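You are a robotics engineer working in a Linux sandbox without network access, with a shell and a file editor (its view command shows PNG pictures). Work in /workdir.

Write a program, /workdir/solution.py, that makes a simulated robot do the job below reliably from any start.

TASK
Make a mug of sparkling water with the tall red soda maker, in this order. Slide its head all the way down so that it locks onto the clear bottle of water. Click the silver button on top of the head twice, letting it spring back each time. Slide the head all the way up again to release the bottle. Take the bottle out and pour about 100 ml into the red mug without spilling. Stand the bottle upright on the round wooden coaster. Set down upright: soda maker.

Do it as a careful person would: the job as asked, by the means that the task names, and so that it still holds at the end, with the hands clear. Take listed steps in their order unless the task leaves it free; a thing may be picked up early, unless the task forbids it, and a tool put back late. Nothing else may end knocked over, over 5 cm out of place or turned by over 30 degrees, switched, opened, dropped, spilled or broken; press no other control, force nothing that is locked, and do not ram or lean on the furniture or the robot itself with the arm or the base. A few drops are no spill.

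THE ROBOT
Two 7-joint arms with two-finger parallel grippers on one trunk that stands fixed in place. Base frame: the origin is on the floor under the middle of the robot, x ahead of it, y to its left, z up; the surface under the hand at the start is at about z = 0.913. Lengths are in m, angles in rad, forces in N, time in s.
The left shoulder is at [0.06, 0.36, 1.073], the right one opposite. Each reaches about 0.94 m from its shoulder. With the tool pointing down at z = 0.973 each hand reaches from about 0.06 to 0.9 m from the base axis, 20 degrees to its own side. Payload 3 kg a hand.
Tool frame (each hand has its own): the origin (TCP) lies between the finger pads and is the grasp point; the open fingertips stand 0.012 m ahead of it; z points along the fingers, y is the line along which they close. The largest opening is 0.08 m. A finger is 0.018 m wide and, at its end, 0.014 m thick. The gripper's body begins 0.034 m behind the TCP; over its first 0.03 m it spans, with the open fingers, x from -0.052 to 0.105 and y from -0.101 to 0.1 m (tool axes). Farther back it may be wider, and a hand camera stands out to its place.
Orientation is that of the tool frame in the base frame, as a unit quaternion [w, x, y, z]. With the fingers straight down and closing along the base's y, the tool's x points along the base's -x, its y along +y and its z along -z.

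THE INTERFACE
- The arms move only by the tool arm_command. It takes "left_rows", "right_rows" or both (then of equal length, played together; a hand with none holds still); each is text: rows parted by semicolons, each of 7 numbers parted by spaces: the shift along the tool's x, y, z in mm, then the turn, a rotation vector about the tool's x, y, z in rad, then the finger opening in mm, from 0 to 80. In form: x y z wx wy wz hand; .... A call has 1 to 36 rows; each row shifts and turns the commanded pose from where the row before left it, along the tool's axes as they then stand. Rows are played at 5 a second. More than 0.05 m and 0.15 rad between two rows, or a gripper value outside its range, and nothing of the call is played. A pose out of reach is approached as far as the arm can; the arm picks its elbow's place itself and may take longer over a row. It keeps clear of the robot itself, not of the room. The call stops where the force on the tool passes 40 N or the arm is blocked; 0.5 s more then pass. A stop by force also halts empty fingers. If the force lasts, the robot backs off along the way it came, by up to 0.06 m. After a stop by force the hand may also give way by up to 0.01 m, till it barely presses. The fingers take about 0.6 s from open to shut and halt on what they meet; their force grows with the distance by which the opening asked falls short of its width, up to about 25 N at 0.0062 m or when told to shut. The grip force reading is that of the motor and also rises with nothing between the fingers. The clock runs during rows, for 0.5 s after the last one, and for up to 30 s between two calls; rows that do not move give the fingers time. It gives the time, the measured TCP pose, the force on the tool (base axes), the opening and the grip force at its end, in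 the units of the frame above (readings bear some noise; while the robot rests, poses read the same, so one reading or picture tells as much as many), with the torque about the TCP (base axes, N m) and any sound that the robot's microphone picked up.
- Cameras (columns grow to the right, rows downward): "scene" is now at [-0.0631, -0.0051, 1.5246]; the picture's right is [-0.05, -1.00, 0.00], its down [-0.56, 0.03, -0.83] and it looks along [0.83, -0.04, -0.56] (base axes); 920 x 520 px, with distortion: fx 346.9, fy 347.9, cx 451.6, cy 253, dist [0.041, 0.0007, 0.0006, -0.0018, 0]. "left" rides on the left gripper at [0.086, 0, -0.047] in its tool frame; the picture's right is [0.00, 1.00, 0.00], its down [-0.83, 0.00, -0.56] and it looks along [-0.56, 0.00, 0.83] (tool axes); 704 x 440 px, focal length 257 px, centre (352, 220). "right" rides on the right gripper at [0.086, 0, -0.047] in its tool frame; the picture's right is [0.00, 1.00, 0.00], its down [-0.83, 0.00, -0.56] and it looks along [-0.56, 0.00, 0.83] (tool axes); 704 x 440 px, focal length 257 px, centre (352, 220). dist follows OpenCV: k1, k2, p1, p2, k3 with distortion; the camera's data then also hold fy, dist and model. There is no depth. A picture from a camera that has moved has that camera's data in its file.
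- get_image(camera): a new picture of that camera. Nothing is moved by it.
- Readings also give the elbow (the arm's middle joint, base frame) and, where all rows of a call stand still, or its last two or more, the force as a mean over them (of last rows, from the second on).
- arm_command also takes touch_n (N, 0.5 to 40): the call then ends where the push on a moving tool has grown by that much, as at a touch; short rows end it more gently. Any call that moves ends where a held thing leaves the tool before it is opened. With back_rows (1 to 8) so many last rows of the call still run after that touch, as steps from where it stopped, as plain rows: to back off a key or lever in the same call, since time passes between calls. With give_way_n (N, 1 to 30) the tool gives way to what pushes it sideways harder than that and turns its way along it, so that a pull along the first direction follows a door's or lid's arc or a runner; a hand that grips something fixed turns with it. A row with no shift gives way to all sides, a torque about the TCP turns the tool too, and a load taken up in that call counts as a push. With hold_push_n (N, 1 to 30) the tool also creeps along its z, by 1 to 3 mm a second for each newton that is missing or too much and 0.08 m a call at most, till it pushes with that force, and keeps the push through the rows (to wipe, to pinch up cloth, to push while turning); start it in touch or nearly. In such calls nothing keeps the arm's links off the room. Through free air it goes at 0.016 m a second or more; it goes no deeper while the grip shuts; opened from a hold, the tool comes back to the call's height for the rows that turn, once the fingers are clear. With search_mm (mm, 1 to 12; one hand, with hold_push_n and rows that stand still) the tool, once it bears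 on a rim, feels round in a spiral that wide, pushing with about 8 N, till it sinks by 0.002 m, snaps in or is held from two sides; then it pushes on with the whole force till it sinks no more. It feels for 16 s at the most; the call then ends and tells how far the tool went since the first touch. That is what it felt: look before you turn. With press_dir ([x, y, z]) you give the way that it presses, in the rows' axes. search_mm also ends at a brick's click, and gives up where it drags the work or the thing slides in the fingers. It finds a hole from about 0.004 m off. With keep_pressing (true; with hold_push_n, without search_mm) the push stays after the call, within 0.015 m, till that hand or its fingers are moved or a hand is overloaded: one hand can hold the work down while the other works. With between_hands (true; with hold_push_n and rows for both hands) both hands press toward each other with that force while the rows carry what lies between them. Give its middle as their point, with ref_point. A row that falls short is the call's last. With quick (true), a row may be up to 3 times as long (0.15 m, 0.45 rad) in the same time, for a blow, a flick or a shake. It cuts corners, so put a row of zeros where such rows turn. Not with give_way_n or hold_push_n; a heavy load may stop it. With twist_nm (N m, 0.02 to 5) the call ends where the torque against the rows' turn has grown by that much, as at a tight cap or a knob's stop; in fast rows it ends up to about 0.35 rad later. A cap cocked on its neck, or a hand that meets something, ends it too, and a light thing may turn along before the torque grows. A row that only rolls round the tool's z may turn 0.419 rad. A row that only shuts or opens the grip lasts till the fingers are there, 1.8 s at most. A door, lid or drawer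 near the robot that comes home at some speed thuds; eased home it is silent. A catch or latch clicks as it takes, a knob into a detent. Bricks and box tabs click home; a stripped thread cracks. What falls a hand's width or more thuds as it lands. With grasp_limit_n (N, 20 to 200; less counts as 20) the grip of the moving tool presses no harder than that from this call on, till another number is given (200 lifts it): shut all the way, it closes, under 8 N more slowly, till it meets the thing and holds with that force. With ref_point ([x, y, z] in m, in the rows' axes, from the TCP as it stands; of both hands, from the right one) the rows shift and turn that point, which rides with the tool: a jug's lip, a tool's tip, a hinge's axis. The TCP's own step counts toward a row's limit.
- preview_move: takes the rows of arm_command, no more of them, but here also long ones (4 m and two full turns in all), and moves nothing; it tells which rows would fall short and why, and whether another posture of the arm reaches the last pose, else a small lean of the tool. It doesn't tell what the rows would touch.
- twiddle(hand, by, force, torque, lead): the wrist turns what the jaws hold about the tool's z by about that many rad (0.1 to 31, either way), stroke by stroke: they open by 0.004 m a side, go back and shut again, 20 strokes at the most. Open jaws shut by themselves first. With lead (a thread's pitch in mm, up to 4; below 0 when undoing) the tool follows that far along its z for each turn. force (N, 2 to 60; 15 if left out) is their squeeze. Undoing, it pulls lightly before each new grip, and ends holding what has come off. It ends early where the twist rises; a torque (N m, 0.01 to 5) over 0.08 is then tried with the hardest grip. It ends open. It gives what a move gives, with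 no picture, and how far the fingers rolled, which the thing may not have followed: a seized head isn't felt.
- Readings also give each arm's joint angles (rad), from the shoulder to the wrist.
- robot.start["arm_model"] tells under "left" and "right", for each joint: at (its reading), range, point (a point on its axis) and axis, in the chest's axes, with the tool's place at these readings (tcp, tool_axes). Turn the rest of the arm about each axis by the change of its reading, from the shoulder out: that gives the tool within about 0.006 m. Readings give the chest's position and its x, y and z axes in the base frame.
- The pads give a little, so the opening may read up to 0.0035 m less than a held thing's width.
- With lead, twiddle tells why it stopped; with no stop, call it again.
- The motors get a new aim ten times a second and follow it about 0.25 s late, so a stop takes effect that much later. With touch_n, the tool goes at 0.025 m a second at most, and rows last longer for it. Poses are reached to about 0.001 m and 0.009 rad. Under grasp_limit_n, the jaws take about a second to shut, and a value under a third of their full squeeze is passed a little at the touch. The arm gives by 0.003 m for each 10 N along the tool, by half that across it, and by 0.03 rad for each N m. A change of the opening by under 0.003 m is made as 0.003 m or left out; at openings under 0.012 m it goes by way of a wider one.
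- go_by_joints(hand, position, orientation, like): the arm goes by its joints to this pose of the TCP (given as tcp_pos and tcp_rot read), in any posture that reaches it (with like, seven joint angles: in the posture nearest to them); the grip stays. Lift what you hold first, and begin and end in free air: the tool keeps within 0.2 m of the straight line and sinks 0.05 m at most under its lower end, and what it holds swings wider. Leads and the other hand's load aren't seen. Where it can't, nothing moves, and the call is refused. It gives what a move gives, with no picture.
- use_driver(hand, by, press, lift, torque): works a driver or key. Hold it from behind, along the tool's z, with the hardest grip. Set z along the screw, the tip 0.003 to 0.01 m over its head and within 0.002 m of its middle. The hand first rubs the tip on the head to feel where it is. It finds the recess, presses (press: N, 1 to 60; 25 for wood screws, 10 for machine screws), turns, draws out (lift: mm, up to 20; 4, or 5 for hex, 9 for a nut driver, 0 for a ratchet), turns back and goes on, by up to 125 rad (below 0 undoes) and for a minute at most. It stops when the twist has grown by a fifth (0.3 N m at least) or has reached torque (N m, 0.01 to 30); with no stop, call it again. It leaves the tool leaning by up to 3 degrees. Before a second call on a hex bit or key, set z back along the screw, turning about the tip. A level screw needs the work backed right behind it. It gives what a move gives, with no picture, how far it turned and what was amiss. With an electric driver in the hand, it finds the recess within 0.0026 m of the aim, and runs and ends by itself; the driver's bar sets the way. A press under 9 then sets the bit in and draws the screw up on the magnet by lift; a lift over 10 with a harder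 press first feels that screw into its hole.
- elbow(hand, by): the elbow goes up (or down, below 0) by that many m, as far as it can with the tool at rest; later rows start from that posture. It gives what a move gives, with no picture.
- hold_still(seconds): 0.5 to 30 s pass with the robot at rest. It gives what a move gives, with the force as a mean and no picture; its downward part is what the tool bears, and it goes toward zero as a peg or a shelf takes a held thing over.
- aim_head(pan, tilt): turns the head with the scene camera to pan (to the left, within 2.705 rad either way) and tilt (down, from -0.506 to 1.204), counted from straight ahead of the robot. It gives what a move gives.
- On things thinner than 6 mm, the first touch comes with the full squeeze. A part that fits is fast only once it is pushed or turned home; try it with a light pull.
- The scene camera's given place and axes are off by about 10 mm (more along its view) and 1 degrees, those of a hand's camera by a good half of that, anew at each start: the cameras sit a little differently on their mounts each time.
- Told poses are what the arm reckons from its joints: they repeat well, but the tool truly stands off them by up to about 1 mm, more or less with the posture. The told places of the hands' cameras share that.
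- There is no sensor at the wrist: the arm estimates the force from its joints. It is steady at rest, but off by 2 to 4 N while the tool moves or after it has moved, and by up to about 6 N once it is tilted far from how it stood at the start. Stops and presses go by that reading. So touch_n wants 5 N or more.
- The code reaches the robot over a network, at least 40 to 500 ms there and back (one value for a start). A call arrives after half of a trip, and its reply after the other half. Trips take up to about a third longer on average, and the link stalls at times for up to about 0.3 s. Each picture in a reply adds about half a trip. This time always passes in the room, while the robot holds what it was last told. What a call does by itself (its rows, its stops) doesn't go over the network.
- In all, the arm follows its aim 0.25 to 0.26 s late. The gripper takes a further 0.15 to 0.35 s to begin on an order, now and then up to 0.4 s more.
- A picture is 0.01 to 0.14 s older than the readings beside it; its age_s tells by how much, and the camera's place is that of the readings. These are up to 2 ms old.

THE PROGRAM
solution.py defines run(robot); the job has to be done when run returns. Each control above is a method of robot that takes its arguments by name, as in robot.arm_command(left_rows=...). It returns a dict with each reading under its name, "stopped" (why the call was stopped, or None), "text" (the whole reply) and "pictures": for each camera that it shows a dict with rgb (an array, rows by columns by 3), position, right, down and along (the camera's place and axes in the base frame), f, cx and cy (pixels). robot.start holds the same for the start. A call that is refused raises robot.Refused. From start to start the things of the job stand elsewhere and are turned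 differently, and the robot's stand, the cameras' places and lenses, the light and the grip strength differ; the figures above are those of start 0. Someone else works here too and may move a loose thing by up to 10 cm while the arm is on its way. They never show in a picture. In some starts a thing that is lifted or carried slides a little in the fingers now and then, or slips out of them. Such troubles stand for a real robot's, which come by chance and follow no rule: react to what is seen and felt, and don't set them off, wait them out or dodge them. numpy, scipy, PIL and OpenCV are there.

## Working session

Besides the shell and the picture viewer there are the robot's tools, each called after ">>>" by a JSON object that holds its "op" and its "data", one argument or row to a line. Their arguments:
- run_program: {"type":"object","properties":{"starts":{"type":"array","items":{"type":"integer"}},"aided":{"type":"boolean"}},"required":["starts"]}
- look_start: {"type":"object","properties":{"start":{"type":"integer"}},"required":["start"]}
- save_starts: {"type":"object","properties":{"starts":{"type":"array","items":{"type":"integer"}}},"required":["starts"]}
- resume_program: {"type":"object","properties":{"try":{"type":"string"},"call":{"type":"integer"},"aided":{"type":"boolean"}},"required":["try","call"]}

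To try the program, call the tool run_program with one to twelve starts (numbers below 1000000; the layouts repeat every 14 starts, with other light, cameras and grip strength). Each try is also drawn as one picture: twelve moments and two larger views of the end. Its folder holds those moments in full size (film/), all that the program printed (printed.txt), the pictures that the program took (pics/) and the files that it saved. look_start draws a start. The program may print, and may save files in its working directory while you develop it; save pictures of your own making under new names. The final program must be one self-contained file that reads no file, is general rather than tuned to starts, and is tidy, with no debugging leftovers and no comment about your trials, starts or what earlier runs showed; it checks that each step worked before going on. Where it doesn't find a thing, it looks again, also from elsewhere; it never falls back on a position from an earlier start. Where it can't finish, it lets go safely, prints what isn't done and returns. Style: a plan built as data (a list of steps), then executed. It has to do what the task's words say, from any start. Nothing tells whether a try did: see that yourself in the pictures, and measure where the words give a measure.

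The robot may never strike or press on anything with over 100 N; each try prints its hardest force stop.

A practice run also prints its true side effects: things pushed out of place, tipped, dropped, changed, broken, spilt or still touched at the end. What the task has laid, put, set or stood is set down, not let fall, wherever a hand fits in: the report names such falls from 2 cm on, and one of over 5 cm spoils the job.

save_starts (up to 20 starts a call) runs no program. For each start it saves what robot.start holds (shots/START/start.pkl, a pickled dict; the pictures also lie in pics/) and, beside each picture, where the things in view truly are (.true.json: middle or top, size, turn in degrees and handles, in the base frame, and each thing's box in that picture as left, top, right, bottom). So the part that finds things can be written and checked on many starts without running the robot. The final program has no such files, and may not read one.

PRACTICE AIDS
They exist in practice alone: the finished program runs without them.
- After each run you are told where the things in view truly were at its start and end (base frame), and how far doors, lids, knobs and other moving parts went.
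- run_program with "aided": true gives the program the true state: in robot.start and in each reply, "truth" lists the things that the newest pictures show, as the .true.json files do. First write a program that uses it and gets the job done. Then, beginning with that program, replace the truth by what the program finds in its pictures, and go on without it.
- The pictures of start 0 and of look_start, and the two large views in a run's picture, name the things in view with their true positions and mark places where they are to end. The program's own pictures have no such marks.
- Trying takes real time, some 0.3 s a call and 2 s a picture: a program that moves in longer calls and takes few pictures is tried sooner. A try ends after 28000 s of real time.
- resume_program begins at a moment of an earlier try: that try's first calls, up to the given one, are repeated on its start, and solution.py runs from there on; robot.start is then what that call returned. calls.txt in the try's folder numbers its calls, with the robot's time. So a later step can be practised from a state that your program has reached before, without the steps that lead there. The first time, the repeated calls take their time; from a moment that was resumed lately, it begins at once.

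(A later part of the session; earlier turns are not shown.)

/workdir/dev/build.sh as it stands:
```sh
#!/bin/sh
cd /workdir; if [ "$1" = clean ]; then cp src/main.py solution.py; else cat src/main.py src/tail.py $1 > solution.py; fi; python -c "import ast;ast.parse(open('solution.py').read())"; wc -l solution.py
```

```bash
cd /workdir; sed -n 780,1081p src/main.py; cat src/tail.py
```

```text
def lift(job):
    """Take the standing bottle by its neck and lift it clear of the ground."""
    job.hand.grip(OPEN)
    sight_bottle(job)
    yaw, job.slope = approach(job)
    for _ in range(3):
        grasp(job, job.lean @ tool(yaw, job.slope), -job.side if on_base(job, job.ring) else 1)
        ring, job.ring, job.hold = job.ring, None, job.grip
        job.hand.shift(0.009 * UP, step=0.003)
        if job.lean is not UPRIGHT:
            job.lean = UPRIGHT
            job.hand.shift(0.012 * UP, orientation=tool(yaw, job.slope), spin=3.0)
        if check_hold(job, job.look(), 0.005):
            return
        set_down(job, ring, ring[2] - RING_HEIGHT)
    raise Failure('the bottle does not come up with the fingers')


def pick_up(job):
    """Get the bottle into a level hand, if need be by way of a free spot."""
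    if job.hold is None:
        lift(job)
    if job.slope:
        set_aside(job)
        lift(job)


def set_down(job, place, ground):
    """Lower the upright bottle at this place until it bears on the ground, and let go."""
    hand = job.hand
    bearing_pose = at_height(place, ground + RING_HEIGHT) - hand.aim[1] @ job.hold
    hand.move(at_height(bearing_pose, hand.aim[0][2]), step=0.02)
    hand.move(at_height(bearing_pose, min(hand.aim[0][2], bearing_pose[2] + 0.016)), step=0.02)
    for _ in range(3):
        before = hand.pose[0][2]
        if not hand.touch(bearing_pose[2] - 0.02, 6, 0.002):
            raise Failure('the bottle finds no ground')
        if not bearing_pose[2] + 0.004 < hand.pose[0][2] < before - 0.002 or hand.empty:
            break
    expected, job.hold = at_height(held_ring(job), ground + RING_HEIGHT), None
    hand.grip(OPEN)
    ring = find_standing_ring(job.look(), expected, UPRIGHT)
    job.ring = expected if ring is None else ring


def rise(job, height):
    """Go straight up to this height and feel that the bottle, if it was held, has come along."""
    job.hand.move(at_height(job.hand.aim[0], height), step=0.025)
    if job.hold is not None and not job.hand.squeezes:
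        raise Failure('the fingers have lost their hold')


def way_out(job):
    """The place at which the hand is clear of the things that stand round the soda maker."""
    here = job.hand.aim[0]
    return job.by_button(CROWDED + 0.03, 0) if apart(here, job.button) < CROWDED else here


def carry_low(job, place):
    """Take the bottle toward this place just above the table, where a slip does no harm, as far as the mug allows.

    Tells whether it got there.
    """
    hand = job.hand
    if hand.aim[0][2] > OVER_TABLE + 0.01:
        return False
    mug = search(job.look_from_head(*HEAD_AIMS[0]), *IN_SCENE['mug'])
    job.mug = job.mug if mug is None else mug
    rise(job, OVER_TABLE)
    for goal in (way_out(job), place):
        path = np.linspace(hand.aim[0], at_height(goal, OVER_TABLE), 41)
        blocked = apart(path, job.mug) < min(MUG_BERTH, apart(path[0], job.mug) - 0.001)
        end = path[blocked.argmax() - 1] if blocked.any() else path[-1]
        if apart(end, path[0]) > 0.01:
            hand.move(end, tool(heading(end), job.slope), step=0.02)
        if blocked.any():
            return False
    return True


def carry_high(job, place, orientation, height):
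    """Take the hand over the things on the table to this place and height."""
    hand = job.hand
    top = max(hand.aim[0][2], height, OVER_ALL if apart(hand.aim[0], job.button) < CROWDED else OVER_MUG)
    rise(job, top)
    hand.move(at_height(place, top), orientation)
    if top > height + 0.002:
        hand.move(at_height(place, height))


def set_aside(job):
    spot = find_free_spot(job.scene, way_out(job), job.mug, job.coaster)
    if not carry_low(job, spot):
        carry_high(job, spot, tool(heading(spot), job.slope), OVER_MUG)
    set_down(job, spot, TABLE)


def survey(job):
    """From in front of the soda maker, where the hand hides nothing, find the mug and the coaster."""
    carry_high(job, job.by_button(0.14, 0), job.at_maker(), OVER_ALL)
    job.mug, job.coaster = job.look_around('mug', 'coaster')


def take_bottle(job):
    hand = job.hand
    if job.hold is None:
        survey(job)
        job.ring = at_height(job.button, SEAT + RING_HEIGHT) if job.ring is None else job.ring
        hand.opening = OPEN
        hand.move(job.by_button(0.14, -0.10), job.at_maker())
    pick_up(job)
    if apart(hand.aim[0], job.button) < 0.13:
        hand.move(at_height(job.by_button(0.14, 0), hand.aim[0][2]), step=0.015)
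    if not hand.squeezes:
        raise Failure('the fingers do not hold the bottle')


# ---------------------------------------------------------------- pouring

def pouring_pose(job, tilt, ahead=-0.010, short=0.016, above=0.062, lean=POUR_LEAN):
    """The tool pose that tips the bottle to the right with its lip so placed from the middle of the mug's rim."""
    yaw = heading(job.mug, 35)
    _, right, forward = tool(yaw).T
    tip = turn(forward, tilt)
    orientation = tip @ tool(yaw - lean)
    lip = at_height(job.mug, MUG_RIM + above) + ahead * forward - short * right
    return lip - tip @ (LIP_ABOVE_RING * UP + NECK_RADIUS * right) - orientation @ job.hold, orientation


def upright_pose(job):
    return pouring_pose(job, 0, -0.04, 0.09, 0.265, 0)


def see_mug(job, finder):
    view = job.look()
    rim = finder(view, job.mug)
    if rim is None:
        raise Lost('the mug is not where it should be')
    job.mug = rim
    return view


def dose(job, tilt):
    """Tip the bottle to this tilt for a moment and back, in one call so that the timing is exact."""
    rest = tilt - REST_TILT
    tilts = [*np.linspace(rest, tilt, 5)[1:], *[tilt] * 8, tilt - REST_TILT / 2, *[rest] * 6]
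    job.hand.follow([pouring_pose(job, angle) for angle in tilts])


def head_for(ml):
    """How many millilitres have to stand above the lip for one dose to give so many."""
    return ml + 7.0 * np.sqrt(ml)


def fill_mug(job):
    """Pour in doses, each sized by what the last one gave and by what is still missing."""
    hand = job.hand
    hand.move(*pouring_pose(job, 60, -0.075, 0.03, 0.212), step=0.02, spin=4.6)
    watch_grip(job, see_mug(job, find_mug))
    hand.move(*pouring_pose(job, 72, -0.035, 0.016, 0.122), step=0.02, spin=3.4)
    view = see_mug(job, follow_mug)
    tilt = FIRST_TILT + job.poured / ML_PER_DEGREE
    while job.poured < ENOUGH_ML:
        watch_grip(job, view)
        if tilt > LAST_TILT:
            raise Failure('no water comes')
        hand.move(*pouring_pose(job, tilt - REST_TILT), step=0.01, spin=1.7)
        dose(job, tilt)
        view = see_mug(job, follow_mug)
        before, job.poured = job.poured, water_in_mug(view, job.mug)
        gain, need = max(job.poured - before, 0), max(WANTED_ML - job.poured, 0)
        tilt += min((head_for(need) - head_for(gain) + gain) / ML_PER_DEGREE, TILT_STEP)


def pour(job):
    hand = job.hand
    pick_up(job)
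    carry_low(job, upright_pose(job)[0])
    watch_grip(job, job.look(), 0.004)
    position, orientation = upright_pose(job)
    carry_high(job, position, orientation, position[2])
    watch_grip(job, job.look(), 0.004)
    try:
        fill_mug(job)
    finally:
        if hand.aim[0][2] < MUG_RIM + 0.12:
            hand.move(*pouring_pose(job, 70, -0.010, 0.018, 0.11), step=0.02, spin=4.6)
        hand.move(*pouring_pose(job, 50, -0.02, 0.04, 0.20), step=0.02, spin=4.6)
        hand.move(*upright_pose(job), step=0.02, spin=4.6)
    print('The mug holds about %.0f ml.' % job.poured)


# ---------------------------------------------------------------- finishing

def stand_on_coaster(job):
    hand = job.hand
    pick_up(job)
    orientation = tool(heading(job.coaster))
    carry_low(job, job.coaster)
    carry_high(job, job.coaster, orientation, OVER_MUG)
    hand.shift(-0.11 * orientation[:, 2], slack=0.04)
    view = job.look()
    check_hold(job, view, 0.004)
    coaster = find_coaster(view, job.coaster, 0)
    for tolerance in (0.007, 0.012, 0.02):
        if coaster is None:
            raise Lost('the coaster is not where it should be')
        job.coaster = coaster
        pick_up(job)
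        set_down(job, coaster, COASTER_TOP)
        coaster = find_coaster(sight_bottle(job), job.coaster, 180)
        if coaster is not None and apart(coaster, job.ring) < tolerance:
            return
    raise Failure('the bottle does not come to stand on the middle of the coaster')


def withdraw(job):
    """Back the empty hand out of whatever it is near, and raise it."""
    hand = job.hand
    near_bottle = job.ring is not None and apart(hand.aim[0], job.ring) < 0.09
    if near_bottle or (job.button is not None and apart(hand.aim[0], job.button) < 0.12):
        hand.shift(-0.11 * hand.aim[1][:, 2], step=0.02, slack=0.05)
    hand.move(at_height(hand.aim[0], max(hand.aim[0][2], OVER_ALL)), slack=0.1)


def finish(job):
    withdraw(job)
    stand_aside(job)
    job.look_around('soda maker')


def let_go(job):
    """Stand the bottle down if it is held, and take the hand away."""
    if job.hold is not None:
        if on_base(job, held_ring(job)):
            set_down(job, job.button, SEAT)
        else:
            set_aside(job)
    withdraw(job)


def find_maker_again(job, failure):
    if job.hold is None:
        withdraw(job)
        find_maker(job)


def regain(job, failure):
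    """Look anew for a mug or a coaster that has gone, or stand the bottle down for a new grip."""
    if isinstance(failure, Lost):
        pick_up(job)
        survey(job)
    elif isinstance(failure, Slid) and job.hold is not None:
        job.regrips += 1
        set_aside(job)


def nothing(job, failure):
    pass


Step = namedtuple('Step', 'goal do tries recover')
PLAN = [
    Step('move the arms out of the view', clear_view, 1, nothing),
    Step('find the soda maker', find_maker, 3, nothing),
    Step('slide the head down onto the bottle', lower_head, 3, find_maker_again),
    Step('click the button twice', click_twice, 3, find_maker_again),
    Step('slide the head up', raise_head, 3, find_maker_again),
    Step('take the bottle out', take_bottle, 4, find_maker_again),
    Step('pour about 100 ml into the mug', pour, 8, regain),
    Step('stand the bottle on the coaster', stand_on_coaster, 4, regain),
    Step('take the hand away and see that the soda maker stands upright', finish, 1, nothing),
]


def attempt(job, step):
    """Do a step, recovering and trying again when it fails. Tells whether it is done."""
    failure = None
    for _ in range(step.tries):
        try:
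            if failure is not None:
                step.recover(job, failure)
            step.do(job)
            return True
        except (Failure, job.robot.Refused) as error:
            failure = error
            notice_slip(job)
            print('Trouble with "%s": %s.' % (step.goal, error))
    return False


def run(robot):
    job = Job(robot)
    for index, step in enumerate(PLAN):
        if not attempt(job, step):
            try:
                let_go(job)
            except (Failure, robot.Refused) as error:
                print('Trouble in letting go: %s.' % error)
            print('Not done: %s.' % '; '.join(left.goal for left in PLAN[index:]))
            return
    print('Done.')


# ---- development logging
import pickle as _pk, traceback as _tb, time as _tm
_run, _play, _look = run, Hand.play, Job.look
_log = open('log.txt', 'w'); _J = []
def _p(*a): print(*a, file=_log, flush=True)
def _who():
    return '>'.join(f.name for f in _tb.extract_stack()[:-2] if f.name not in ('run', '_lrun', 'attempt', 'move', 'follow', 'shift', 'w', '<module>') and 'solution' in f.filename)
def _lplay(self, poses, **o):
    r = _play(self, poses, **o); l = self.reply
    extra = [x[:70] for x in l['text'].split('\n') if not x.startswith(('t:', 'left_', 'right_', 'chest', 'head pan', 'left joints', 'right joints'))]
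    _p(l['t'], _who(), np.round(self.pose[0], 4).tolist(), 'F', np.round(l[self.side + '_force'], 0).tolist(), self.gap, l[self.side + '_gripper_force'], extra or '')
    return r
Hand.play = _lplay
def _wrap(name):
    f = globals()[name]
    def w(*a, **k):
        t = _tm.process_time(); r = f(*a, **k); _p('   ', name, None if r is None else (np.round(r[0], 4).tolist(), round(np.degrees(np.arccos(r[1][2, 2])))) if name == 'find_bottle' else np.round(r, 4).tolist(), '%.1fs' % (_tm.process_time() - t), a[1] if name == 'dose' else ''); return r
    globals()[name] = w
for _n in 'camera_error find_button find_facing follow_mug water_in_mug find_coaster find_free_spot find_bottle find_standing_ring find_held_ring dose'.split(): _wrap(_n)
def run(robot):
    try: _run(robot)
    except Exception: print(_tb.format_exc()[-600:])
```

```bash
cd /workdir/runs; cat 032_start9/printed.txt; echo; tail -60 032_start9/log.txt | cut -c1-220; cat ../dev/h_lost.py
```

```text
Trouble with "pour about 100 ml into the mug": the bottle has slid in the fingers.
Trouble with "pour about 100 ml into the mug": test failure.
Trouble with "pour about 100 ml into the mug": the bottle has slid in the fingers.
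Not done: pour about 100 ml into the mug; stand the bottle on the coaster; take the hand away and see that the soda maker stands upright.

104.0 regain>set_aside>carry_high [0.4207, 0.0499, 1.2486] F [3.0, 4.0, -1.0] 0.0493 42.5 
104.9 regain>set_aside>set_down [0.4172, 0.0496, 1.248] F [4.0, 4.0, -2.0] 0.0493 41.8 
106.6 regain>set_aside>set_down [0.4168, 0.05, 1.1498] F [4.0, 5.0, -1.0] 0.0493 42.1 
109.6 regain>set_aside>set_down>touch [0.4168, 0.0498, 1.1338] F [4.0, 4.0, -2.0] 0.0493 42.0 ['stopped in row 11 (left hand): the force on the tool changed by as muc']
110.9 regain>set_aside>set_down>grip [0.4169, 0.0498, 1.134] F [3.0, 4.0, 3.0] 0.0801 0.1 
    find_standing_ring [0.4198, 0.0515, 1.1183] 0.1s 
112.2 pour>pick_up>lift>grip [0.4169, 0.0498, 1.1339] F [3.0, 4.0, 2.0] 0.0801 0.0 
114.1 pour>pick_up>lift>sight_bottle [0.3172, 0.0326, 1.1223] F [3.0, 6.0, 2.0] 0.0801 0.1 
    find_bottle ([0.4238, 0.0515, 1.1183], 0) 0.8s 
116.9 pour>pick_up>lift>grasp [0.4051, 0.0479, 1.1222] F [2.0, 4.0, 2.0] 0.0801 0.1 
    find_standing_ring [0.4198, 0.0515, 1.1183] 0.1s 
118.4 pour>pick_up>lift>grasp [0.4162, 0.0507, 1.122] F [1.0, 3.0, 3.0] 0.0801 0.0 
120.2 pour>pick_up>lift>grasp>grip [0.4162, 0.0509, 1.122] F [1.0, 4.0, 3.0] 0.0493 42.0 
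121.5 pour>pick_up>lift [0.416, 0.0512, 1.1304] F [2.0, 5.0, -4.0] 0.0493 41.6 
    find_held_ring [-0.0035, 0.0, 0.004] 0.3s 
124.7 pour>carry_low>carry_low>rise [0.4165, 0.0503, 1.1514] F [2.0, 5.0, -3.0] 0.0493 42.3 
125.6 pour>carry_low>carry_low [0.4218, 0.0384, 1.1509] F [4.0, 6.0, -3.0] 0.0493 42.9 
    find_held_ring [-0.0035, 0.0, 0.004] 0.3s 
127.9 pour>carry_high>rise [0.4215, 0.0384, 1.2622] F [2.0, 4.0, -3.0] 0.0493 42.1 
129.4 pour>carry_high [0.4335, 0.0125, 1.2615] F [4.0, 4.0, -0.0] 0.0493 41.5 
    find_held_ring [-0.0045, 0.0, 0.004] 0.3s 
133.7 pour>fill_mug>fill_mug [0.3834, -0.0391, 1.238] F [3.0, 3.0, -1.0] 0.0493 41.4 
    follow_mug [0.4387, -0.1213, 1.0091] 0.0s 
    find_held_ring [-0.0055, 0.0, 0.003] 0.3s 
136.0 pour>fill_mug>fill_mug [0.4122, -0.0789, 1.1519] F [1.0, 5.0, -1.0] 0.0493 42.2 
    follow_mug [0.4382, -0.1211, 1.009] 0.0s 
    find_held_ring [-0.0035, 0.0, 0.004] 0.3s 
138.7 pour>fill_mug>fill_mug [0.435, -0.0852, 1.0924] F [2.0, 3.0, 1.0] 0.0493 41.8 
143.2 pour>fill_mug>fill_mug>dose [0.4349, -0.0853, 1.0921] F [3.0, 2.0, -1.0] 0.0493 41.9 
    dose None 0.0s 80.0
    follow_mug [0.4384, -0.1208, 1.009] 0.0s 
    water_in_mug 0.0 0.0s 
    find_held_ring [-0.0025, 0.0, 0.003] 0.3s 
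144.9 pour>fill_mug>fill_mug [0.4361, -0.0851, 1.0921] F [1.0, 1.0, -3.0] 0.0493 41.7 
149.4 pour>fill_mug>fill_mug>dose [0.4358, -0.0854, 1.0925] F [2.0, 1.0, -1.0] 0.0493 42.1 
    dose None 0.0s 82.0
    follow_mug [0.4386, -0.1206, 1.0087] 0.0s 
    water_in_mug 0.0 0.0s 
    find_held_ring [-0.0025, 0.0, 0.003] 0.3s 
151.1 pour>fill_mug>fill_mug [0.4361, -0.0857, 1.0928] F [3.0, 2.0, -2.0] 0.0493 41.5 
155.6 pour>fill_mug>fill_mug>dose [0.4356, -0.086, 1.094] F [1.0, 2.0, -1.0] 0.0493 41.6 
    dose None 0.0s 84.0
    follow_mug [0.4385, -0.1209, 1.009] 0.0s 
    water_in_mug 28.3529 0.0s 
157.3 pour [0.437, -0.0805, 1.1386] F [3.0, 3.0, -3.0] 0.0493 41.6 
159.0 pour [0.4358, -0.0523, 1.2206] F [3.0, 3.0, -3.0] 0.0493 41.3 
162.7 pour [0.4305, 0.001, 1.2615] F [4.0, 4.0, -2.0] 0.0493 42.4 
    find_held_ring [-0.0115, 0.0, 0.005] 0.3s 
    find_free_spot [0.42, 0.04, 0.913] 0.0s 
164.2 let_go>set_aside>carry_high>rise [0.4306, 0.0009, 1.2614] F [4.0, 4.0, -2.0] 0.0493 42.0 
165.7 let_go>set_aside>carry_high [0.4201, 0.0394, 1.2617] F [2.0, 3.0, -4.0] 0.0493 42.4 
166.6 let_go>set_aside>carry_high [0.42, 0.0395, 1.2491] F [2.0, 4.0, -2.0] 0.0493 41.9 
167.5 let_go>set_aside>set_down [0.4154, 0.0384, 1.249] F [3.0, 5.0, -2.0] 0.0493 41.7 
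170.1 let_go>set_aside>set_down [0.4151, 0.0389, 1.1463] F [3.0, 5.0, -2.0] 0.0493 42.0 
172.4 let_go>set_aside>set_down>touch [0.4155, 0.0392, 1.1363] F [3.0, 5.0, -1.0] 0.0493 41.7 ['stopped in row 8 (left hand): the force on the tool changed by as much']
173.7 let_go>set_aside>set_down>touch [0.4158, 0.039, 1.1362] F [3.0, 5.0, -1.0] 0.0493 42.1 ['stopped in row 3 (left hand): the force on the tool changed by as much']
175.0 let_go>set_aside>set_down>grip [0.4144, 0.0388, 1.1362] F [3.0, 4.0, 2.0] 0.0801 0.1 
    find_standing_ring [0.4267, 0.0417, 1.1183] 0.1s 
177.3 let_go>withdraw [0.3068, 0.0244, 1.136] F [4.0, 5.0, 2.0] 0.0801 0.1 
179.4 let_go>withdraw [0.3057, 0.0239, 1.3286] F [3.0, 5.0, 1.0] 0.0801 0.0 

# ---- practice only: falsify the remembered places, to exercise the recovery
_cl, _fm, _n = carry_low, fill_mug, []
def carry_low(job, place):
    r = _cl(job, place)
    if not _n:
        _n.append(1)
        if job.button[1] > 0.2: job.mug = job.mug + [-0.06, -0.08, 0]; job.coaster = job.coaster + [-0.08, -0.06, 0]
        elif job.button[1] > 0.0: job.mug = job.mug + [0.05, 0.19, 0]; job.coaster = job.coaster + [0.0, -0.055, 0]
    return r
def fill_mug(job):
    if job.button[1] < 0 and job.poured > 10: raise Failure('test failure')
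    if job.button[1] < 0:
        global ENOUGH_ML; ENOUGH_ML = 10; _fm(job); raise Failure('test failure')
    _fm(job)
PLAN[6] = PLAN[6]._replace(tries=3)
```

```bash
cd /workdir; cp src/main.py dev/main_v5.py; dev/build.sh; awk 'length>120' src/main.py | wc -l
```

```text
1105 solution.py
0
```

>>> {"op": "run_program", "data": {
  "starts": [13,50,51,52,53,56,57,58,59,60,62,63]
}}

```text
start 13: the program ran to its end; ended at 214 s after 145 calls; force stops 0; side effects: none; picture: runs/033_start13/film.png
truly, at the start (base frame, m): soda maker head middle [0.836, 0.08, 1.266], slid to 0.0 (shut 0.0, open 0.083); soda maker button middle [0.83, 0.08, 1.297], slid to -0.0 (shut 0.0, open 0.004); soda maker bottle middle [0.83, 0.08, 1.043], turned -90.0 degrees; mug middle [0.423, -0.173, 0.961], turned 18.0 degrees; coaster middle [0.465, 0.073, 0.916], turned 76.0 degrees
truly, at the end (base frame, m): soda maker head middle [0.836, 0.08, 1.266], slid to 0.0001 (shut 0.0, open 0.083); soda maker button middle [0.83, 0.08, 1.297], slid to -0.0 (shut 0.0, open 0.004); soda maker bottle middle [0.464, 0.073, 1.029], turned -99.0 degrees; mug middle [0.423, -0.173, 0.961], turned 18.0 degrees; coaster middle [0.465, 0.073, 0.916], turned 76.0 degrees; citrus press lever middle [0.872, 0.31, 1.316], turned to -75.0 degrees (shut -75.0, open 0.0)
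truly, parts that move: soda maker head slides from 0 (shut) to 83 (open) mm: 0 at the start, 0 to 83 on the way, 0.1 at the end; soda maker button slides from 0 (shut) to 4 (open) mm: -0 at the start, -0 to 4 on the way, -0 at the end; citrus press lever turns from -75 (shut) to 0 (open) degrees: -75 at the start, -75 to -75 on the way, -75 at the end; coffee mill crank turns from 0 (shut) to 360 (open) degrees: -0 at the start, -0 to -0 on the way, -0 at the end
Trouble with "pour about 100 ml into the mug": the bottle has slid in the fingers.
The mug holds about 105 ml.
Done.

start 50: the program ran to its end; ended at 161 s after 106 calls; force stops 0; side effects: none; picture: runs/033_start50/film.png
truly, at the start (base frame, m): soda maker head middle [0.786, 0.03, 1.266], slid to 0.0 (shut 0.0, open 0.083); soda maker button middle [0.78, 0.03, 1.297], slid to -0.0 (shut 0.0, open 0.004); soda maker bottle middle [0.78, 0.03, 1.043], turned -90.0 degrees; mug middle [0.261, -0.131, 0.961], turned -75.0 degrees; coaster middle [0.301, 0.347, 0.916], turned 151.0 degrees
truly, at the end (base frame, m): soda maker head middle [0.786, 0.03, 1.266], slid to 0.0 (shut 0.0, open 0.083); soda maker button middle [0.78, 0.03, 1.297], slid to -0.0 (shut 0.0, open 0.004); soda maker bottle middle [0.302, 0.344, 1.029], turned -1.0 degrees; mug middle [0.261, -0.131, 0.961], turned -75.0 degrees; coaster middle [0.301, 0.347, 0.916], turned 151.0 degrees; citrus press lever middle [0.822, 0.26, 1.316], turned to -75.0 degrees (shut -75.0, open 0.0)
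truly, parts that move: soda maker head slides from 0 (shut) to 83 (open) mm: 0 at the start, 0 to 83 on the way, 0 at the end; soda maker button slides from 0 (shut) to 4 (open) mm: -0 at the start, -0 to 3.7 on the way, -0 at the end; citrus press lever turns from -75 (shut) to 0 (open) degrees: -75 at the start, -75 to -75 on the way, -75 at the end; coffee mill crank turns from 0 (shut) to 360 (open) degrees: -0 at the start, -0 to -0 on the way, -0 at the end; waffle iron switch turns from 0 (shut) to 38 (open) degrees: 0 at the start, 0 to 0 on the way, 0 at the end
The mug holds about 101 ml.
Done.

start 51: the program ran to its end; ended at 162 s after 106 calls; force stops 0; side effects: none; picture: runs/033_start51/film.png
truly, at the start (base frame, m): soda maker head middle [0.786, -0.17, 1.266], slid to 0.0 (shut 0.0, open 0.083); soda maker button middle [0.78, -0.17, 1.297], slid to -0.0 (shut 0.0, open 0.004); soda maker bottle middle [0.78, -0.17, 1.043], turned -90.0 degrees; mug middle [0.423, -0.115, 0.961], turned 158.0 degrees; coaster middle [0.283, 0.101, 0.916], turned 97.0 degrees; batter jug middle [0.54, 0.444, 0.973], turned -120.0 degrees; waffle iron lid middle [0.768, 0.36, 0.995], turned to -0.0 degrees (shut 0.0, open 100.0); waffle iron switch middle [0.634, 0.339, 0.935], turned to 0.0 degrees (shut 0.0, open 38.0); citrus press lever middle [0.822, 0.06, 1.316], turned to -75.0 degrees (shut -75.0, open 0.0); lemon half middle [0.54, 0.25, 0.931], turned -90.0 degrees; water filter tap middle [0.774, 0.63, 1.094], turned to -0.0 degrees (shut 0.0, open 38.0); waffle iron middle [0.771, 0.36, 0.945], turned -90.0 degrees; water glass middle [0.57, 0.6, 0.963], turned -90.0 degrees; orange half middle [0.56, 0.16, 0.931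], turned -90.0 degrees; filter tank middle [0.883, 0.63, 1.158], turned -90.0 degrees
truly, at the end (base frame, m): soda maker head middle [0.786, -0.17, 1.266], slid to 0.0 (shut 0.0, open 0.083); soda maker button middle [0.78, -0.17, 1.297], slid to -0.0 (shut 0.0, open 0.004); soda maker bottle middle [0.285, 0.101, 1.029], turned -32.0 degrees; mug middle [0.423, -0.115, 0.961], turned 158.0 degrees; coaster middle [0.283, 0.101, 0.916], turned 97.0 degrees; batter jug middle [0.54, 0.444, 0.973], turned -120.0 degrees; citrus press lever middle [0.822, 0.06, 1.316], turned to -75.0 degrees (shut -75.0, open 0.0)
truly, parts that move: soda maker head slides from 0 (shut) to 83 (open) mm: 0 at the start, 0 to 83 on the way, 0 at the end; soda maker button slides from 0 (shut) to 4 (open) mm: -0 at the start, -0 to 3.5 on the way, -0 at the end; waffle iron lid turns from 0 (shut) to 100 (open) degrees: -0 at the start, -0 to -0 on the way, -0 at the end; waffle iron switch turns from 0 (shut) to 38 (open) degrees: 0 at the start, 0 to 0 on the way, 0 at the end; citrus press lever turns from -75 (shut) to 0 (open) degrees: -75 at the start, -75 to -75 on the way, -75 at the end; water filter tap turns from 0 (shut) to 38 (open) degrees: -0 at the start, -0 to -0 on the way, -0 at the end; coffee mill crank turns from 0 (shut) to 360 (open) degrees: -0 at the start, -0 to -0 on the way, -0 at the end
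The mug holds about 101 ml.
Done.

start 52: the program ran to its end; ended at 193 s after 106 calls; force stops 0; side effects: none; picture: runs/033_start52/film.png
truly, at the start (base frame, m): soda maker head middle [0.836, -0.02, 1.266], slid to 0.0 (shut 0.0, open 0.083); soda maker button middle [0.83, -0.02, 1.297], slid to -0.0 (shut 0.0, open 0.004); soda maker bottle middle [0.83, -0.02, 1.043], turned -90.0 degrees; mug middle [0.316, -0.279, 0.961], turned -77.0 degrees; coaster middle [0.398, 0.217, 0.916], turned -147.0 degrees
truly, at the end (base frame, m): soda maker head middle [0.836, -0.02, 1.266], slid to 0.0 (shut 0.0, open 0.083); soda maker button middle [0.83, -0.02, 1.297], slid to -0.0 (shut 0.0, open 0.004); soda maker bottle middle [0.399, 0.218, 1.029], turned -56.0 degrees; mug middle [0.316, -0.279, 0.961], turned -77.0 degrees; coaster middle [0.398, 0.217, 0.916], turned -148.0 degrees; citrus press lever middle [0.872, 0.21, 1.316], turned to -75.0 degrees (shut -75.0, open 0.0)
truly, parts that move: soda maker head slides from 0 (shut) to 83 (open) mm: 0 at the start, 0 to 83 on the way, 0 at the end; soda maker button slides from 0 (shut) to 4 (open) mm: -0 at the start, -0 to 4 on the way, -0 at the end; citrus press lever turns from -75 (shut) to 0 (open) degrees: -75 at the start, -75 to -75 on the way, -75 at the end; coffee mill crank turns from 0 (shut) to 360 (open) degrees: -0 at the start, -0 to -0 on the way, -0 at the end; waffle iron switch turns from 0 (shut) to 38 (open) degrees: 0 at the start, 0 to 0 on the way, 0 at the end
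The mug holds about 101 ml.
Done.

start 53: the program ran to its end; ended at 186 s after 106 calls; force stops 0; side effects: none; picture: runs/033_start53/film.png
truly, at the start (base frame, m): soda maker head middle [0.786, -0.17, 1.266], slid to 0.0 (shut 0.0, open 0.083); soda maker button middle [0.78, -0.17, 1.297], slid to -0.0 (shut 0.0, open 0.004); soda maker bottle middle [0.78, -0.17, 1.043], turned -90.0 degrees; mug middle [0.302, -0.307, 0.961], turned -159.0 degrees; coaster middle [0.405, 0.044, 0.916], turned -162.0 degrees; batter jug middle [0.541, 0.443, 0.973], turned -120.0 degrees; waffle iron lid middle [0.768, 0.36, 0.995], turned to -0.0 degrees (shut 0.0, open 100.0); waffle iron switch middle [0.634, 0.339, 0.935], turned to 0.0 degrees (shut 0.0, open 38.0); citrus press lever middle [0.822, 0.06, 1.316], turned to -75.0 degrees (shut -75.0, open 0.0); lemon half middle [0.54, 0.25, 0.931], turned -90.0 degrees; water filter tap middle [0.774, 0.63, 1.094], turned to -0.0 degrees (shut 0.0, open 38.0); waffle iron middle [0.772, 0.36, 0.945], turned -90.0 degrees; water glass middle [0.57, 0.6, 0.963], turned -90.0 degrees; orange half middle [0.56, 0.16, 0.931], turned -90.0 degrees; filter tank middle [0.883, 0.63, 1.158], turned -90.0 degrees
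truly, at the end (base frame, m): soda maker head middle [0.786, -0.17, 1.266], slid to 0.0 (shut 0.0, open 0.083); soda maker button middle [0.78, -0.17, 1.297], slid to -0.0 (shut 0.0, open 0.004); soda maker bottle middle [0.405, 0.041, 1.029], turned -65.0 degrees; mug middle [0.302, -0.307, 0.961], turned -159.0 degrees; coaster middle [0.405, 0.044, 0.916], turned -162.0 degrees; batter jug middle [0.541, 0.443, 0.973], turned -120.0 degrees; citrus press lever middle [0.822, 0.06, 1.316], turned to -75.0 degrees (shut -75.0, open 0.0)
truly, parts that move: soda maker head slides from 0 (shut) to 83 (open) mm: 0 at the start, 0 to 83 on the way, 0 at the end; soda maker button slides from 0 (shut) to 4 (open) mm: -0 at the start, -0 to 4 on the way, -0 at the end; waffle iron lid turns from 0 (shut) to 100 (open) degrees: -0 at the start, -0 to -0 on the way, -0 at the end; waffle iron switch turns from 0 (shut) to 38 (open) degrees: 0 at the start, 0 to 0 on the way, 0 at the end; citrus press lever turns from -75 (shut) to 0 (open) degrees: -75 at the start, -75 to -75 on the way, -75 at the end; water filter tap turns from 0 (shut) to 38 (open) degrees: -0 at the start, -0 to -0 on the way, -0 at the end; coffee mill crank turns from 0 (shut) to 360 (open) degrees: -0 at the start, -0 to -0 on the way, -0 at the end
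The mug holds about 96 ml.
Done.

start 56: the program ran to its end; ended at 209 s after 119 calls; force stops 0; side effects: none; picture: runs/033_start56/film.png
truly, at the start (base frame, m): soda maker head middle [0.786, -0.17, 1.266], slid to 0.0 (shut 0.0, open 0.083); soda maker button middle [0.78, -0.17, 1.297], slid to -0.0 (shut 0.0, open 0.004); soda maker bottle middle [0.78, -0.17, 1.043], turned -90.0 degrees; mug middle [0.342, -0.189, 0.961], turned -87.0 degrees; coaster middle [0.415, 0.179, 0.916], turned -32.0 degrees; batter jug middle [0.54, 0.444, 0.973], turned -120.0 degrees; waffle iron lid middle [0.768, 0.36, 0.995], turned to -0.0 degrees (shut 0.0, open 100.0); waffle iron switch middle [0.634, 0.339, 0.935], turned to 0.0 degrees (shut 0.0, open 38.0); citrus press lever middle [0.822, 0.06, 1.316], turned to -75.0 degrees (shut -75.0, open 0.0); lemon half middle [0.54, 0.25, 0.931], turned -90.0 degrees; water filter tap middle [0.774, 0.63, 1.094], turned to -0.0 degrees (shut 0.0, open 38.0); waffle iron middle [0.771, 0.36, 0.945], turned -90.0 degrees; water glass middle [0.57, 0.6, 0.963], turned -90.0 degrees; orange half middle [0.56, 0.16, 0.931], turned -90.0 degrees; filter tank middle [0.883, 0.63, 1.158], turned -90.0 degrees
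truly, at the end (base frame, m): soda maker head middle [0.786, -0.171, 1.266], slid to 0.0 (shut 0.0, open 0.083); soda maker button middle [0.78, -0.171, 1.297], slid to -0.0 (shut 0.0, open 0.004); soda maker bottle middle [0.419, 0.18, 1.029], turned -29.0 degrees; mug middle [0.342, -0.189, 0.961], turned -87.0 degrees; coaster middle [0.415, 0.179, 0.916], turned -32.0 degrees; batter jug middle [0.54, 0.444, 0.973], turned -120.0 degrees; citrus press lever middle [0.822, 0.06, 1.316], turned to -75.0 degrees (shut -75.0, open 0.0)
truly, parts that move: soda maker head slides from 0 (shut) to 83 (open) mm: 0 at the start, 0 to 83 on the way, 0 at the end; soda maker button slides from 0 (shut) to 4 (open) mm: -0 at the start, -0 to 4 on the way, -0 at the end; waffle iron lid turns from 0 (shut) to 100 (open) degrees: -0 at the start, -0 to -0 on the way, -0 at the end; waffle iron switch turns from 0 (shut) to 38 (open) degrees: 0 at the start, 0 to 0 on the way, 0 at the end; citrus press lever turns from -75 (shut) to 0 (open) degrees: -75 at the start, -75 to -75 on the way, -75 at the end; water filter tap turns from 0 (shut) to 38 (open) degrees: -0 at the start, -0 to -0 on the way, -0 at the end; coffee mill crank turns from 0 (shut) to 360 (open) degrees: -0 at the start, -0 to -0 on the way, -0 at the end
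The mug holds about 101 ml.
Done.

start 57: the program ran to its end; ended at 155 s after 106 calls; force stops 0; side effects: none; picture: runs/033_start57/film.png
truly, at the start (base frame, m): soda maker head middle [0.786, -0.07, 1.266], slid to 0.0 (shut 0.0, open 0.083); soda maker button middle [0.78, -0.07, 1.297], slid to -0.0 (shut 0.0, open 0.004); soda maker bottle middle [0.78, -0.07, 1.043], turned -90.0 degrees; mug middle [0.295, -0.211, 0.961], turned -58.0 degrees; coaster middle [0.412, 0.222, 0.916], turned 157.0 degrees; citrus press lever middle [0.822, 0.16, 1.316], turned to -75.0 degrees (shut -75.0, open 0.0); waffle iron lid middle [0.768, 0.46, 0.995], turned to -0.0 degrees (shut 0.0, open 100.0); lemon half middle [0.54, 0.35, 0.931], turned -90.0 degrees; waffle iron switch middle [0.634, 0.439, 0.935], turned to 0.0 degrees (shut 0.0, open 38.0); batter jug middle [0.54, 0.544, 0.973], turned -120.0 degrees; orange half middle [0.56, 0.26, 0.931], turned -90.0 degrees; orange half middle [0.55, 0.17, 0.931], turned -90.0 degrees; waffle iron middle [0.771, 0.46, 0.945], turned -90.0 degrees
truly, at the end (base frame, m): soda maker head middle [0.786, -0.07, 1.266], slid to 0.0 (shut 0.0, open 0.083); soda maker button middle [0.78, -0.07, 1.297], slid to -0.0 (shut 0.0, open 0.004); soda maker bottle middle [0.413, 0.221, 1.029], turned -51.0 degrees; mug middle [0.295, -0.211, 0.961], turned -58.0 degrees; coaster middle [0.412, 0.222, 0.916], turned 157.0 degrees; citrus press lever middle [0.822, 0.16, 1.316], turned to -75.0 degrees (shut -75.0, open 0.0)
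truly, parts that move: soda maker head slides from 0 (shut) to 83 (open) mm: 0 at the start, 0 to 83 on the way, 0 at the end; soda maker button slides from 0 (shut) to 4 (open) mm: -0 at the start, -0 to 3.7 on the way, -0 at the end; citrus press lever turns from -75 (shut) to 0 (open) degrees: -75 at the start, -75 to -75 on the way, -75 at the end; waffle iron lid turns from 0 (shut) to 100 (open) degrees: -0 at the start, -0 to -0 on the way, -0 at the end; waffle iron switch turns from 0 (shut) to 38 (open) degrees: 0 at the start, 0 to 0 on the way, 0 at the end; coffee mill crank turns from 0 (shut) to 360 (open) degrees: -0 at the start, -0 to -0 on the way, -0 at the end
The mug holds about 112 ml.
Done.

start 58: the program ran to its end; ended at 160 s after 106 calls; force stops 0; side effects: none; picture: runs/033_start58/film.png
truly, at the start (base frame, m): soda maker head middle [0.786, 0.03, 1.266], slid to 0.0 (shut 0.0, open 0.083); soda maker button middle [0.78, 0.03, 1.297], slid to -0.0 (shut 0.0, open 0.004); soda maker bottle middle [0.78, 0.03, 1.043], turned -90.0 degrees; mug middle [0.246, -0.196, 0.961], turned -107.0 degrees; coaster middle [0.433, 0.327, 0.916], turned -115.0 degrees; coffee mill hopper middle [0.81, -0.22, 1.171], turned -90.0 degrees; coffee mill crank middle [0.81, -0.348, 1.038], turned to -0.0 degrees (shut 0.0, open 360.0); coffee bean jar middle [0.62, -0.46, 0.973], turned -90.0 degrees; grounds cup middle [0.57, -0.25, 0.938], turned -90.0 degrees; teaspoon middle [0.558, -0.37, 0.918], turned -82.0 degrees; ground coffee glass middle [0.76, -0.43, 0.951], turned -90.0 degrees; mug middle [0.529, -0.593, 0.961], turned -130.0 degrees; water pitcher middle [0.564, -0.087, 0.998], turned -110.0 degrees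; coffee mill middle [0.83, -0.227, 1.029], turned -90.0 degrees
truly, at the end (base frame, m): soda maker head middle [0.786, 0.03, 1.266], slid to 0.0 (shut 0.0, open 0.083); soda maker button middle [0.78, 0.03, 1.297], slid to -0.0 (shut 0.0, open 0.004); soda maker bottle middle [0.432, 0.328, 1.029], turned -34.0 degrees; mug middle [0.246, -0.196, 0.961], turned -107.0 degrees; coaster middle [0.433, 0.327, 0.916], turned -115.0 degrees; citrus press lever middle [0.822, 0.26, 1.316], turned to -75.0 degrees (shut -75.0, open 0.0)
truly, parts that move: soda maker head slides from 0 (shut) to 83 (open) mm: 0 at the start, 0 to 83 on the way, 0 at the end; soda maker button slides from 0 (shut) to 4 (open) mm: -0 at the start, -0 to 3.7 on the way, -0 at the end; coffee mill crank turns from 0 (shut) to 360 (open) degrees: -0 at the start, -0 to -0 on the way, -0 at the end; citrus press lever turns from -75 (shut) to 0 (open) degrees: -75 at the start, -75 to -75 on the way, -75 at the end; waffle iron switch turns from 0 (shut) to 38 (open) degrees: 0 at the start, 0 to 0 on the way, 0 at the end; waffle iron lid turns from 0 (shut) to 100 (open) degrees: -0 at the start, -0 to -0 on the way, -0 at the end
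The mug holds about 99 ml.
Done.

start 59: the program ran to its end; ended at 153 s after 105 calls; force stops 0; side effects: none; picture: runs/033_start59/film.png
truly, at the start (base frame, m): soda maker head middle [0.786, 0.23, 1.266], slid to 0.0 (shut 0.0, open 0.083); soda maker button middle [0.78, 0.23, 1.297], slid to -0.0 (shut 0.0, open 0.004); soda maker bottle middle [0.78, 0.23, 1.043], turned -90.0 degrees; mug middle [0.392, 0.078, 0.961], turned 169.0 degrees; coaster middle [0.431, 0.328, 0.916], turned 172.0 degrees; mug middle [0.529, -0.393, 0.961], turned -130.0 degrees; coffee bean jar middle [0.62, -0.26, 0.973], turned -90.0 degrees; sponge middle [0.67, -0.4, 0.929]; coffee mill crank middle [0.81, -0.148, 1.038], turned to -0.0 degrees (shut 0.0, open 360.0); ground coffee glass middle [0.76, -0.23, 0.951], turned -90.0 degrees; teaspoon middle [0.558, -0.17, 0.918], turned -82.0 degrees; coffee mill hopper middle [0.81, -0.02, 1.171], turned -90.0 degrees
truly, at the end (base frame, m): soda maker head middle [0.786, 0.23, 1.266], slid to 0.0 (shut 0.0, open 0.083); soda maker button middle [0.78, 0.23, 1.297], slid to -0.0 (shut 0.0, open 0.004); soda maker bottle middle [0.431, 0.327, 1.029], turned -31.0 degrees; mug middle [0.392, 0.078, 0.961], turned 169.0 degrees; coaster middle [0.431, 0.328, 0.916], turned 172.0 degrees; citrus press lever middle [0.822, 0.46, 1.316], turned to -75.0 degrees (shut -75.0, open 0.0); press glass middle [0.56, 0.36, 0.956], turned -90.0 degrees
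truly, parts that move: soda maker head slides from 0 (shut) to 83 (open) mm: 0 at the start, 0 to 83 on the way, 0 at the end; soda maker button slides from 0 (shut) to 4 (open) mm: -0 at the start, -0 to 3.9 on the way, -0 at the end; coffee mill crank turns from 0 (shut) to 360 (open) degrees: -0 at the start, -0 to -0 on the way, -0 at the end; citrus press lever turns from -75 (shut) to 0 (open) degrees: -75 at the start, -75 to -75 on the way, -75 at the end
The mug holds about 99 ml.
Done.

start 60: the program ran to its end; ended at 188 s after 106 calls; force stops 0; side effects: none; picture: runs/033_start60/film.png
truly, at the start (base frame, m): soda maker head middle [0.836, -0.02, 1.266], slid to 0.0 (shut 0.0, open 0.083); soda maker button middle [0.83, -0.02, 1.297], slid to -0.0 (shut 0.0, open 0.004); soda maker bottle middle [0.83, -0.02, 1.043], turned -90.0 degrees; mug middle [0.34, -0.337, 0.961], turned -67.0 degrees; coaster middle [0.363, 0.103, 0.916], turned -95.0 degrees; citrus press lever middle [0.872, 0.21, 1.316], turned to -75.0 degrees (shut -75.0, open 0.0); lemon half middle [0.59, 0.4, 0.931], turned -90.0 degrees; orange half middle [0.61, 0.31, 0.931], turned -90.0 degrees; orange half middle [0.6, 0.22, 0.931], turned -90.0 degrees; waffle iron switch middle [0.684, 0.489, 0.935], turned to 0.0 degrees (shut 0.0, open 38.0); batter jug middle [0.591, 0.593, 0.973], turned -120.0 degrees; waffle iron lid middle [0.818, 0.51, 0.995], turned to -0.0 degrees (shut 0.0, open 100.0); press glass middle [0.61, 0.11, 0.956], turned -90.0 degrees
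truly, at the end (base frame, m): soda maker head middle [0.836, -0.02, 1.266], slid to 0.0 (shut 0.0, open 0.083); soda maker button middle [0.83, -0.02, 1.297], slid to -0.0 (shut 0.0, open 0.004); soda maker bottle middle [0.363, 0.104, 1.029], turned -74.0 degrees; mug middle [0.34, -0.337, 0.961], turned -67.0 degrees; coaster middle [0.363, 0.103, 0.916], turned -95.0 degrees; citrus press lever middle [0.872, 0.21, 1.316], turned to -75.0 degrees (shut -75.0, open 0.0)
truly, parts that move: soda maker head slides from 0 (shut) to 83 (open) mm: 0 at the start, 0 to 83 on the way, 0 at the end; soda maker button slides from 0 (shut) to 4 (open) mm: -0 at the start, -0 to 4 on the way, -0 at the end; citrus press lever turns from -75 (shut) to 0 (open) degrees: -75 at the start, -75 to -75 on the way, -75 at the end; waffle iron switch turns from 0 (shut) to 38 (open) degrees: 0 at the start, 0 to 0 on the way, 0 at the end; waffle iron lid turns from 0 (shut) to 100 (open) degrees: -0 at the start, -0 to -0 on the way, -0 at the end; coffee mill crank turns from 0 (shut) to 360 (open) degrees: -0 at the start, -0 to -0 on the way, -0 at the end
The mug holds about 99 ml.
Done.

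start 62: the program ran to its end; ended at 162 s after 105 calls; force stops 0; side effects: none; picture: runs/033_start62/film.png
truly, at the start (base frame, m): soda maker head middle [0.786, -0.17, 1.266], slid to 0.0 (shut 0.0, open 0.083); soda maker button middle [0.78, -0.17, 1.297], slid to -0.0 (shut 0.0, open 0.004); soda maker bottle middle [0.78, -0.17, 1.043], turned -90.0 degrees; mug middle [0.387, -0.292, 0.961], turned 166.0 degrees; coaster middle [0.382, 0.167, 0.916], turned 177.0 degrees; batter jug middle [0.541, 0.443, 0.973], turned -120.0 degrees; waffle iron lid middle [0.768, 0.36, 0.995], turned to -0.0 degrees (shut 0.0, open 100.0); waffle iron switch middle [0.634, 0.339, 0.935], turned to 0.0 degrees (shut 0.0, open 38.0); citrus press lever middle [0.822, 0.06, 1.316], turned to -75.0 degrees (shut -75.0, open 0.0); lemon half middle [0.54, 0.25, 0.931], turned -90.0 degrees; water filter tap middle [0.774, 0.63, 1.094], turned to -0.0 degrees (shut 0.0, open 38.0); waffle iron middle [0.772, 0.36, 0.945], turned -90.0 degrees; water glass middle [0.57, 0.6, 0.963], turned -90.0 degrees; orange half middle [0.56, 0.16, 0.931], turned -90.0 degrees; filter tank middle [0.883, 0.63, 1.158], turned -90.0 degrees
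truly, at the end (base frame, m): soda maker head middle [0.786, -0.17, 1.266], slid to 0.0 (shut 0.0, open 0.083); soda maker button middle [0.78, -0.17, 1.297], slid to -0.0 (shut 0.0, open 0.004); soda maker bottle middle [0.384, 0.169, 1.029], turned -29.0 degrees; mug middle [0.387, -0.292, 0.961], turned 166.0 degrees; coaster middle [0.382, 0.167, 0.916], turned 177.0 degrees; batter jug middle [0.541, 0.443, 0.973], turned -120.0 degrees; citrus press lever middle [0.822, 0.06, 1.316], turned to -75.0 degrees (shut -75.0, open 0.0)
truly, parts that move: soda maker head slides from 0 (shut) to 83 (open) mm: 0 at the start, 0 to 83 on the way, 0 at the end; soda maker button slides from 0 (shut) to 4 (open) mm: -0 at the start, -0 to 4 on the way, -0 at the end; waffle iron lid turns from 0 (shut) to 100 (open) degrees: -0 at the start, -0 to -0 on the way, -0 at the end; waffle iron switch turns from 0 (shut) to 38 (open) degrees: 0 at the start, 0 to 0 on the way, 0 at the end; citrus press lever turns from -75 (shut) to 0 (open) degrees: -75 at the start, -75 to -75 on the way, -75 at the end; water filter tap turns from 0 (shut) to 38 (open) degrees: -0 at the start, -0 to -0 on the way, -0 at the end; coffee mill crank turns from 0 (shut) to 360 (open) degrees: -0 at the start, -0 to -0 on the way, -0 at the end
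The mug holds about 101 ml.
Done.

start 63: the program ran to its end; ended at 185 s after 122 calls; force stops 0; side effects: none; picture: runs/033_start63/film.png
truly, at the start (base frame, m): soda maker head middle [0.786, -0.07, 1.266], slid to 0.0 (shut 0.0, open 0.083); soda maker button middle [0.78, -0.07, 1.297], slid to -0.0 (shut 0.0, open 0.004); soda maker bottle middle [0.78, -0.07, 1.043], turned -90.0 degrees; mug middle [0.272, -0.131, 0.961], turned 152.0 degrees; coaster middle [0.331, 0.146, 0.916], turned -98.0 degrees
truly, at the end (base frame, m): soda maker head middle [0.786, -0.07, 1.266], slid to 0.0 (shut 0.0, open 0.083); soda maker button middle [0.78, -0.07, 1.297], slid to -0.0 (shut 0.0, open 0.004); soda maker bottle middle [0.333, 0.148, 1.029], turned -61.0 degrees; mug middle [0.272, -0.131, 0.961], turned 152.0 degrees; coaster middle [0.331, 0.146, 0.916], turned -98.0 degrees; citrus press lever middle [0.822, 0.16, 1.316], turned to -75.0 degrees (shut -75.0, open 0.0)
truly, parts that move: soda maker head slides from 0 (shut) to 83 (open) mm: 0 at the start, 0 to 83 on the way, 0 at the end; soda maker button slides from 0 (shut) to 4 (open) mm: -0 at the start, -0 to 3.6 on the way, -0 at the end; citrus press lever turns from -75 (shut) to 0 (open) degrees: -75 at the start, -75 to -75 on the way, -75 at the end; coffee mill crank turns from 0 (shut) to 360 (open) degrees: -0 at the start, -0 to -0 on the way, -0 at the end
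The mug holds about 105 ml.
Done.
```

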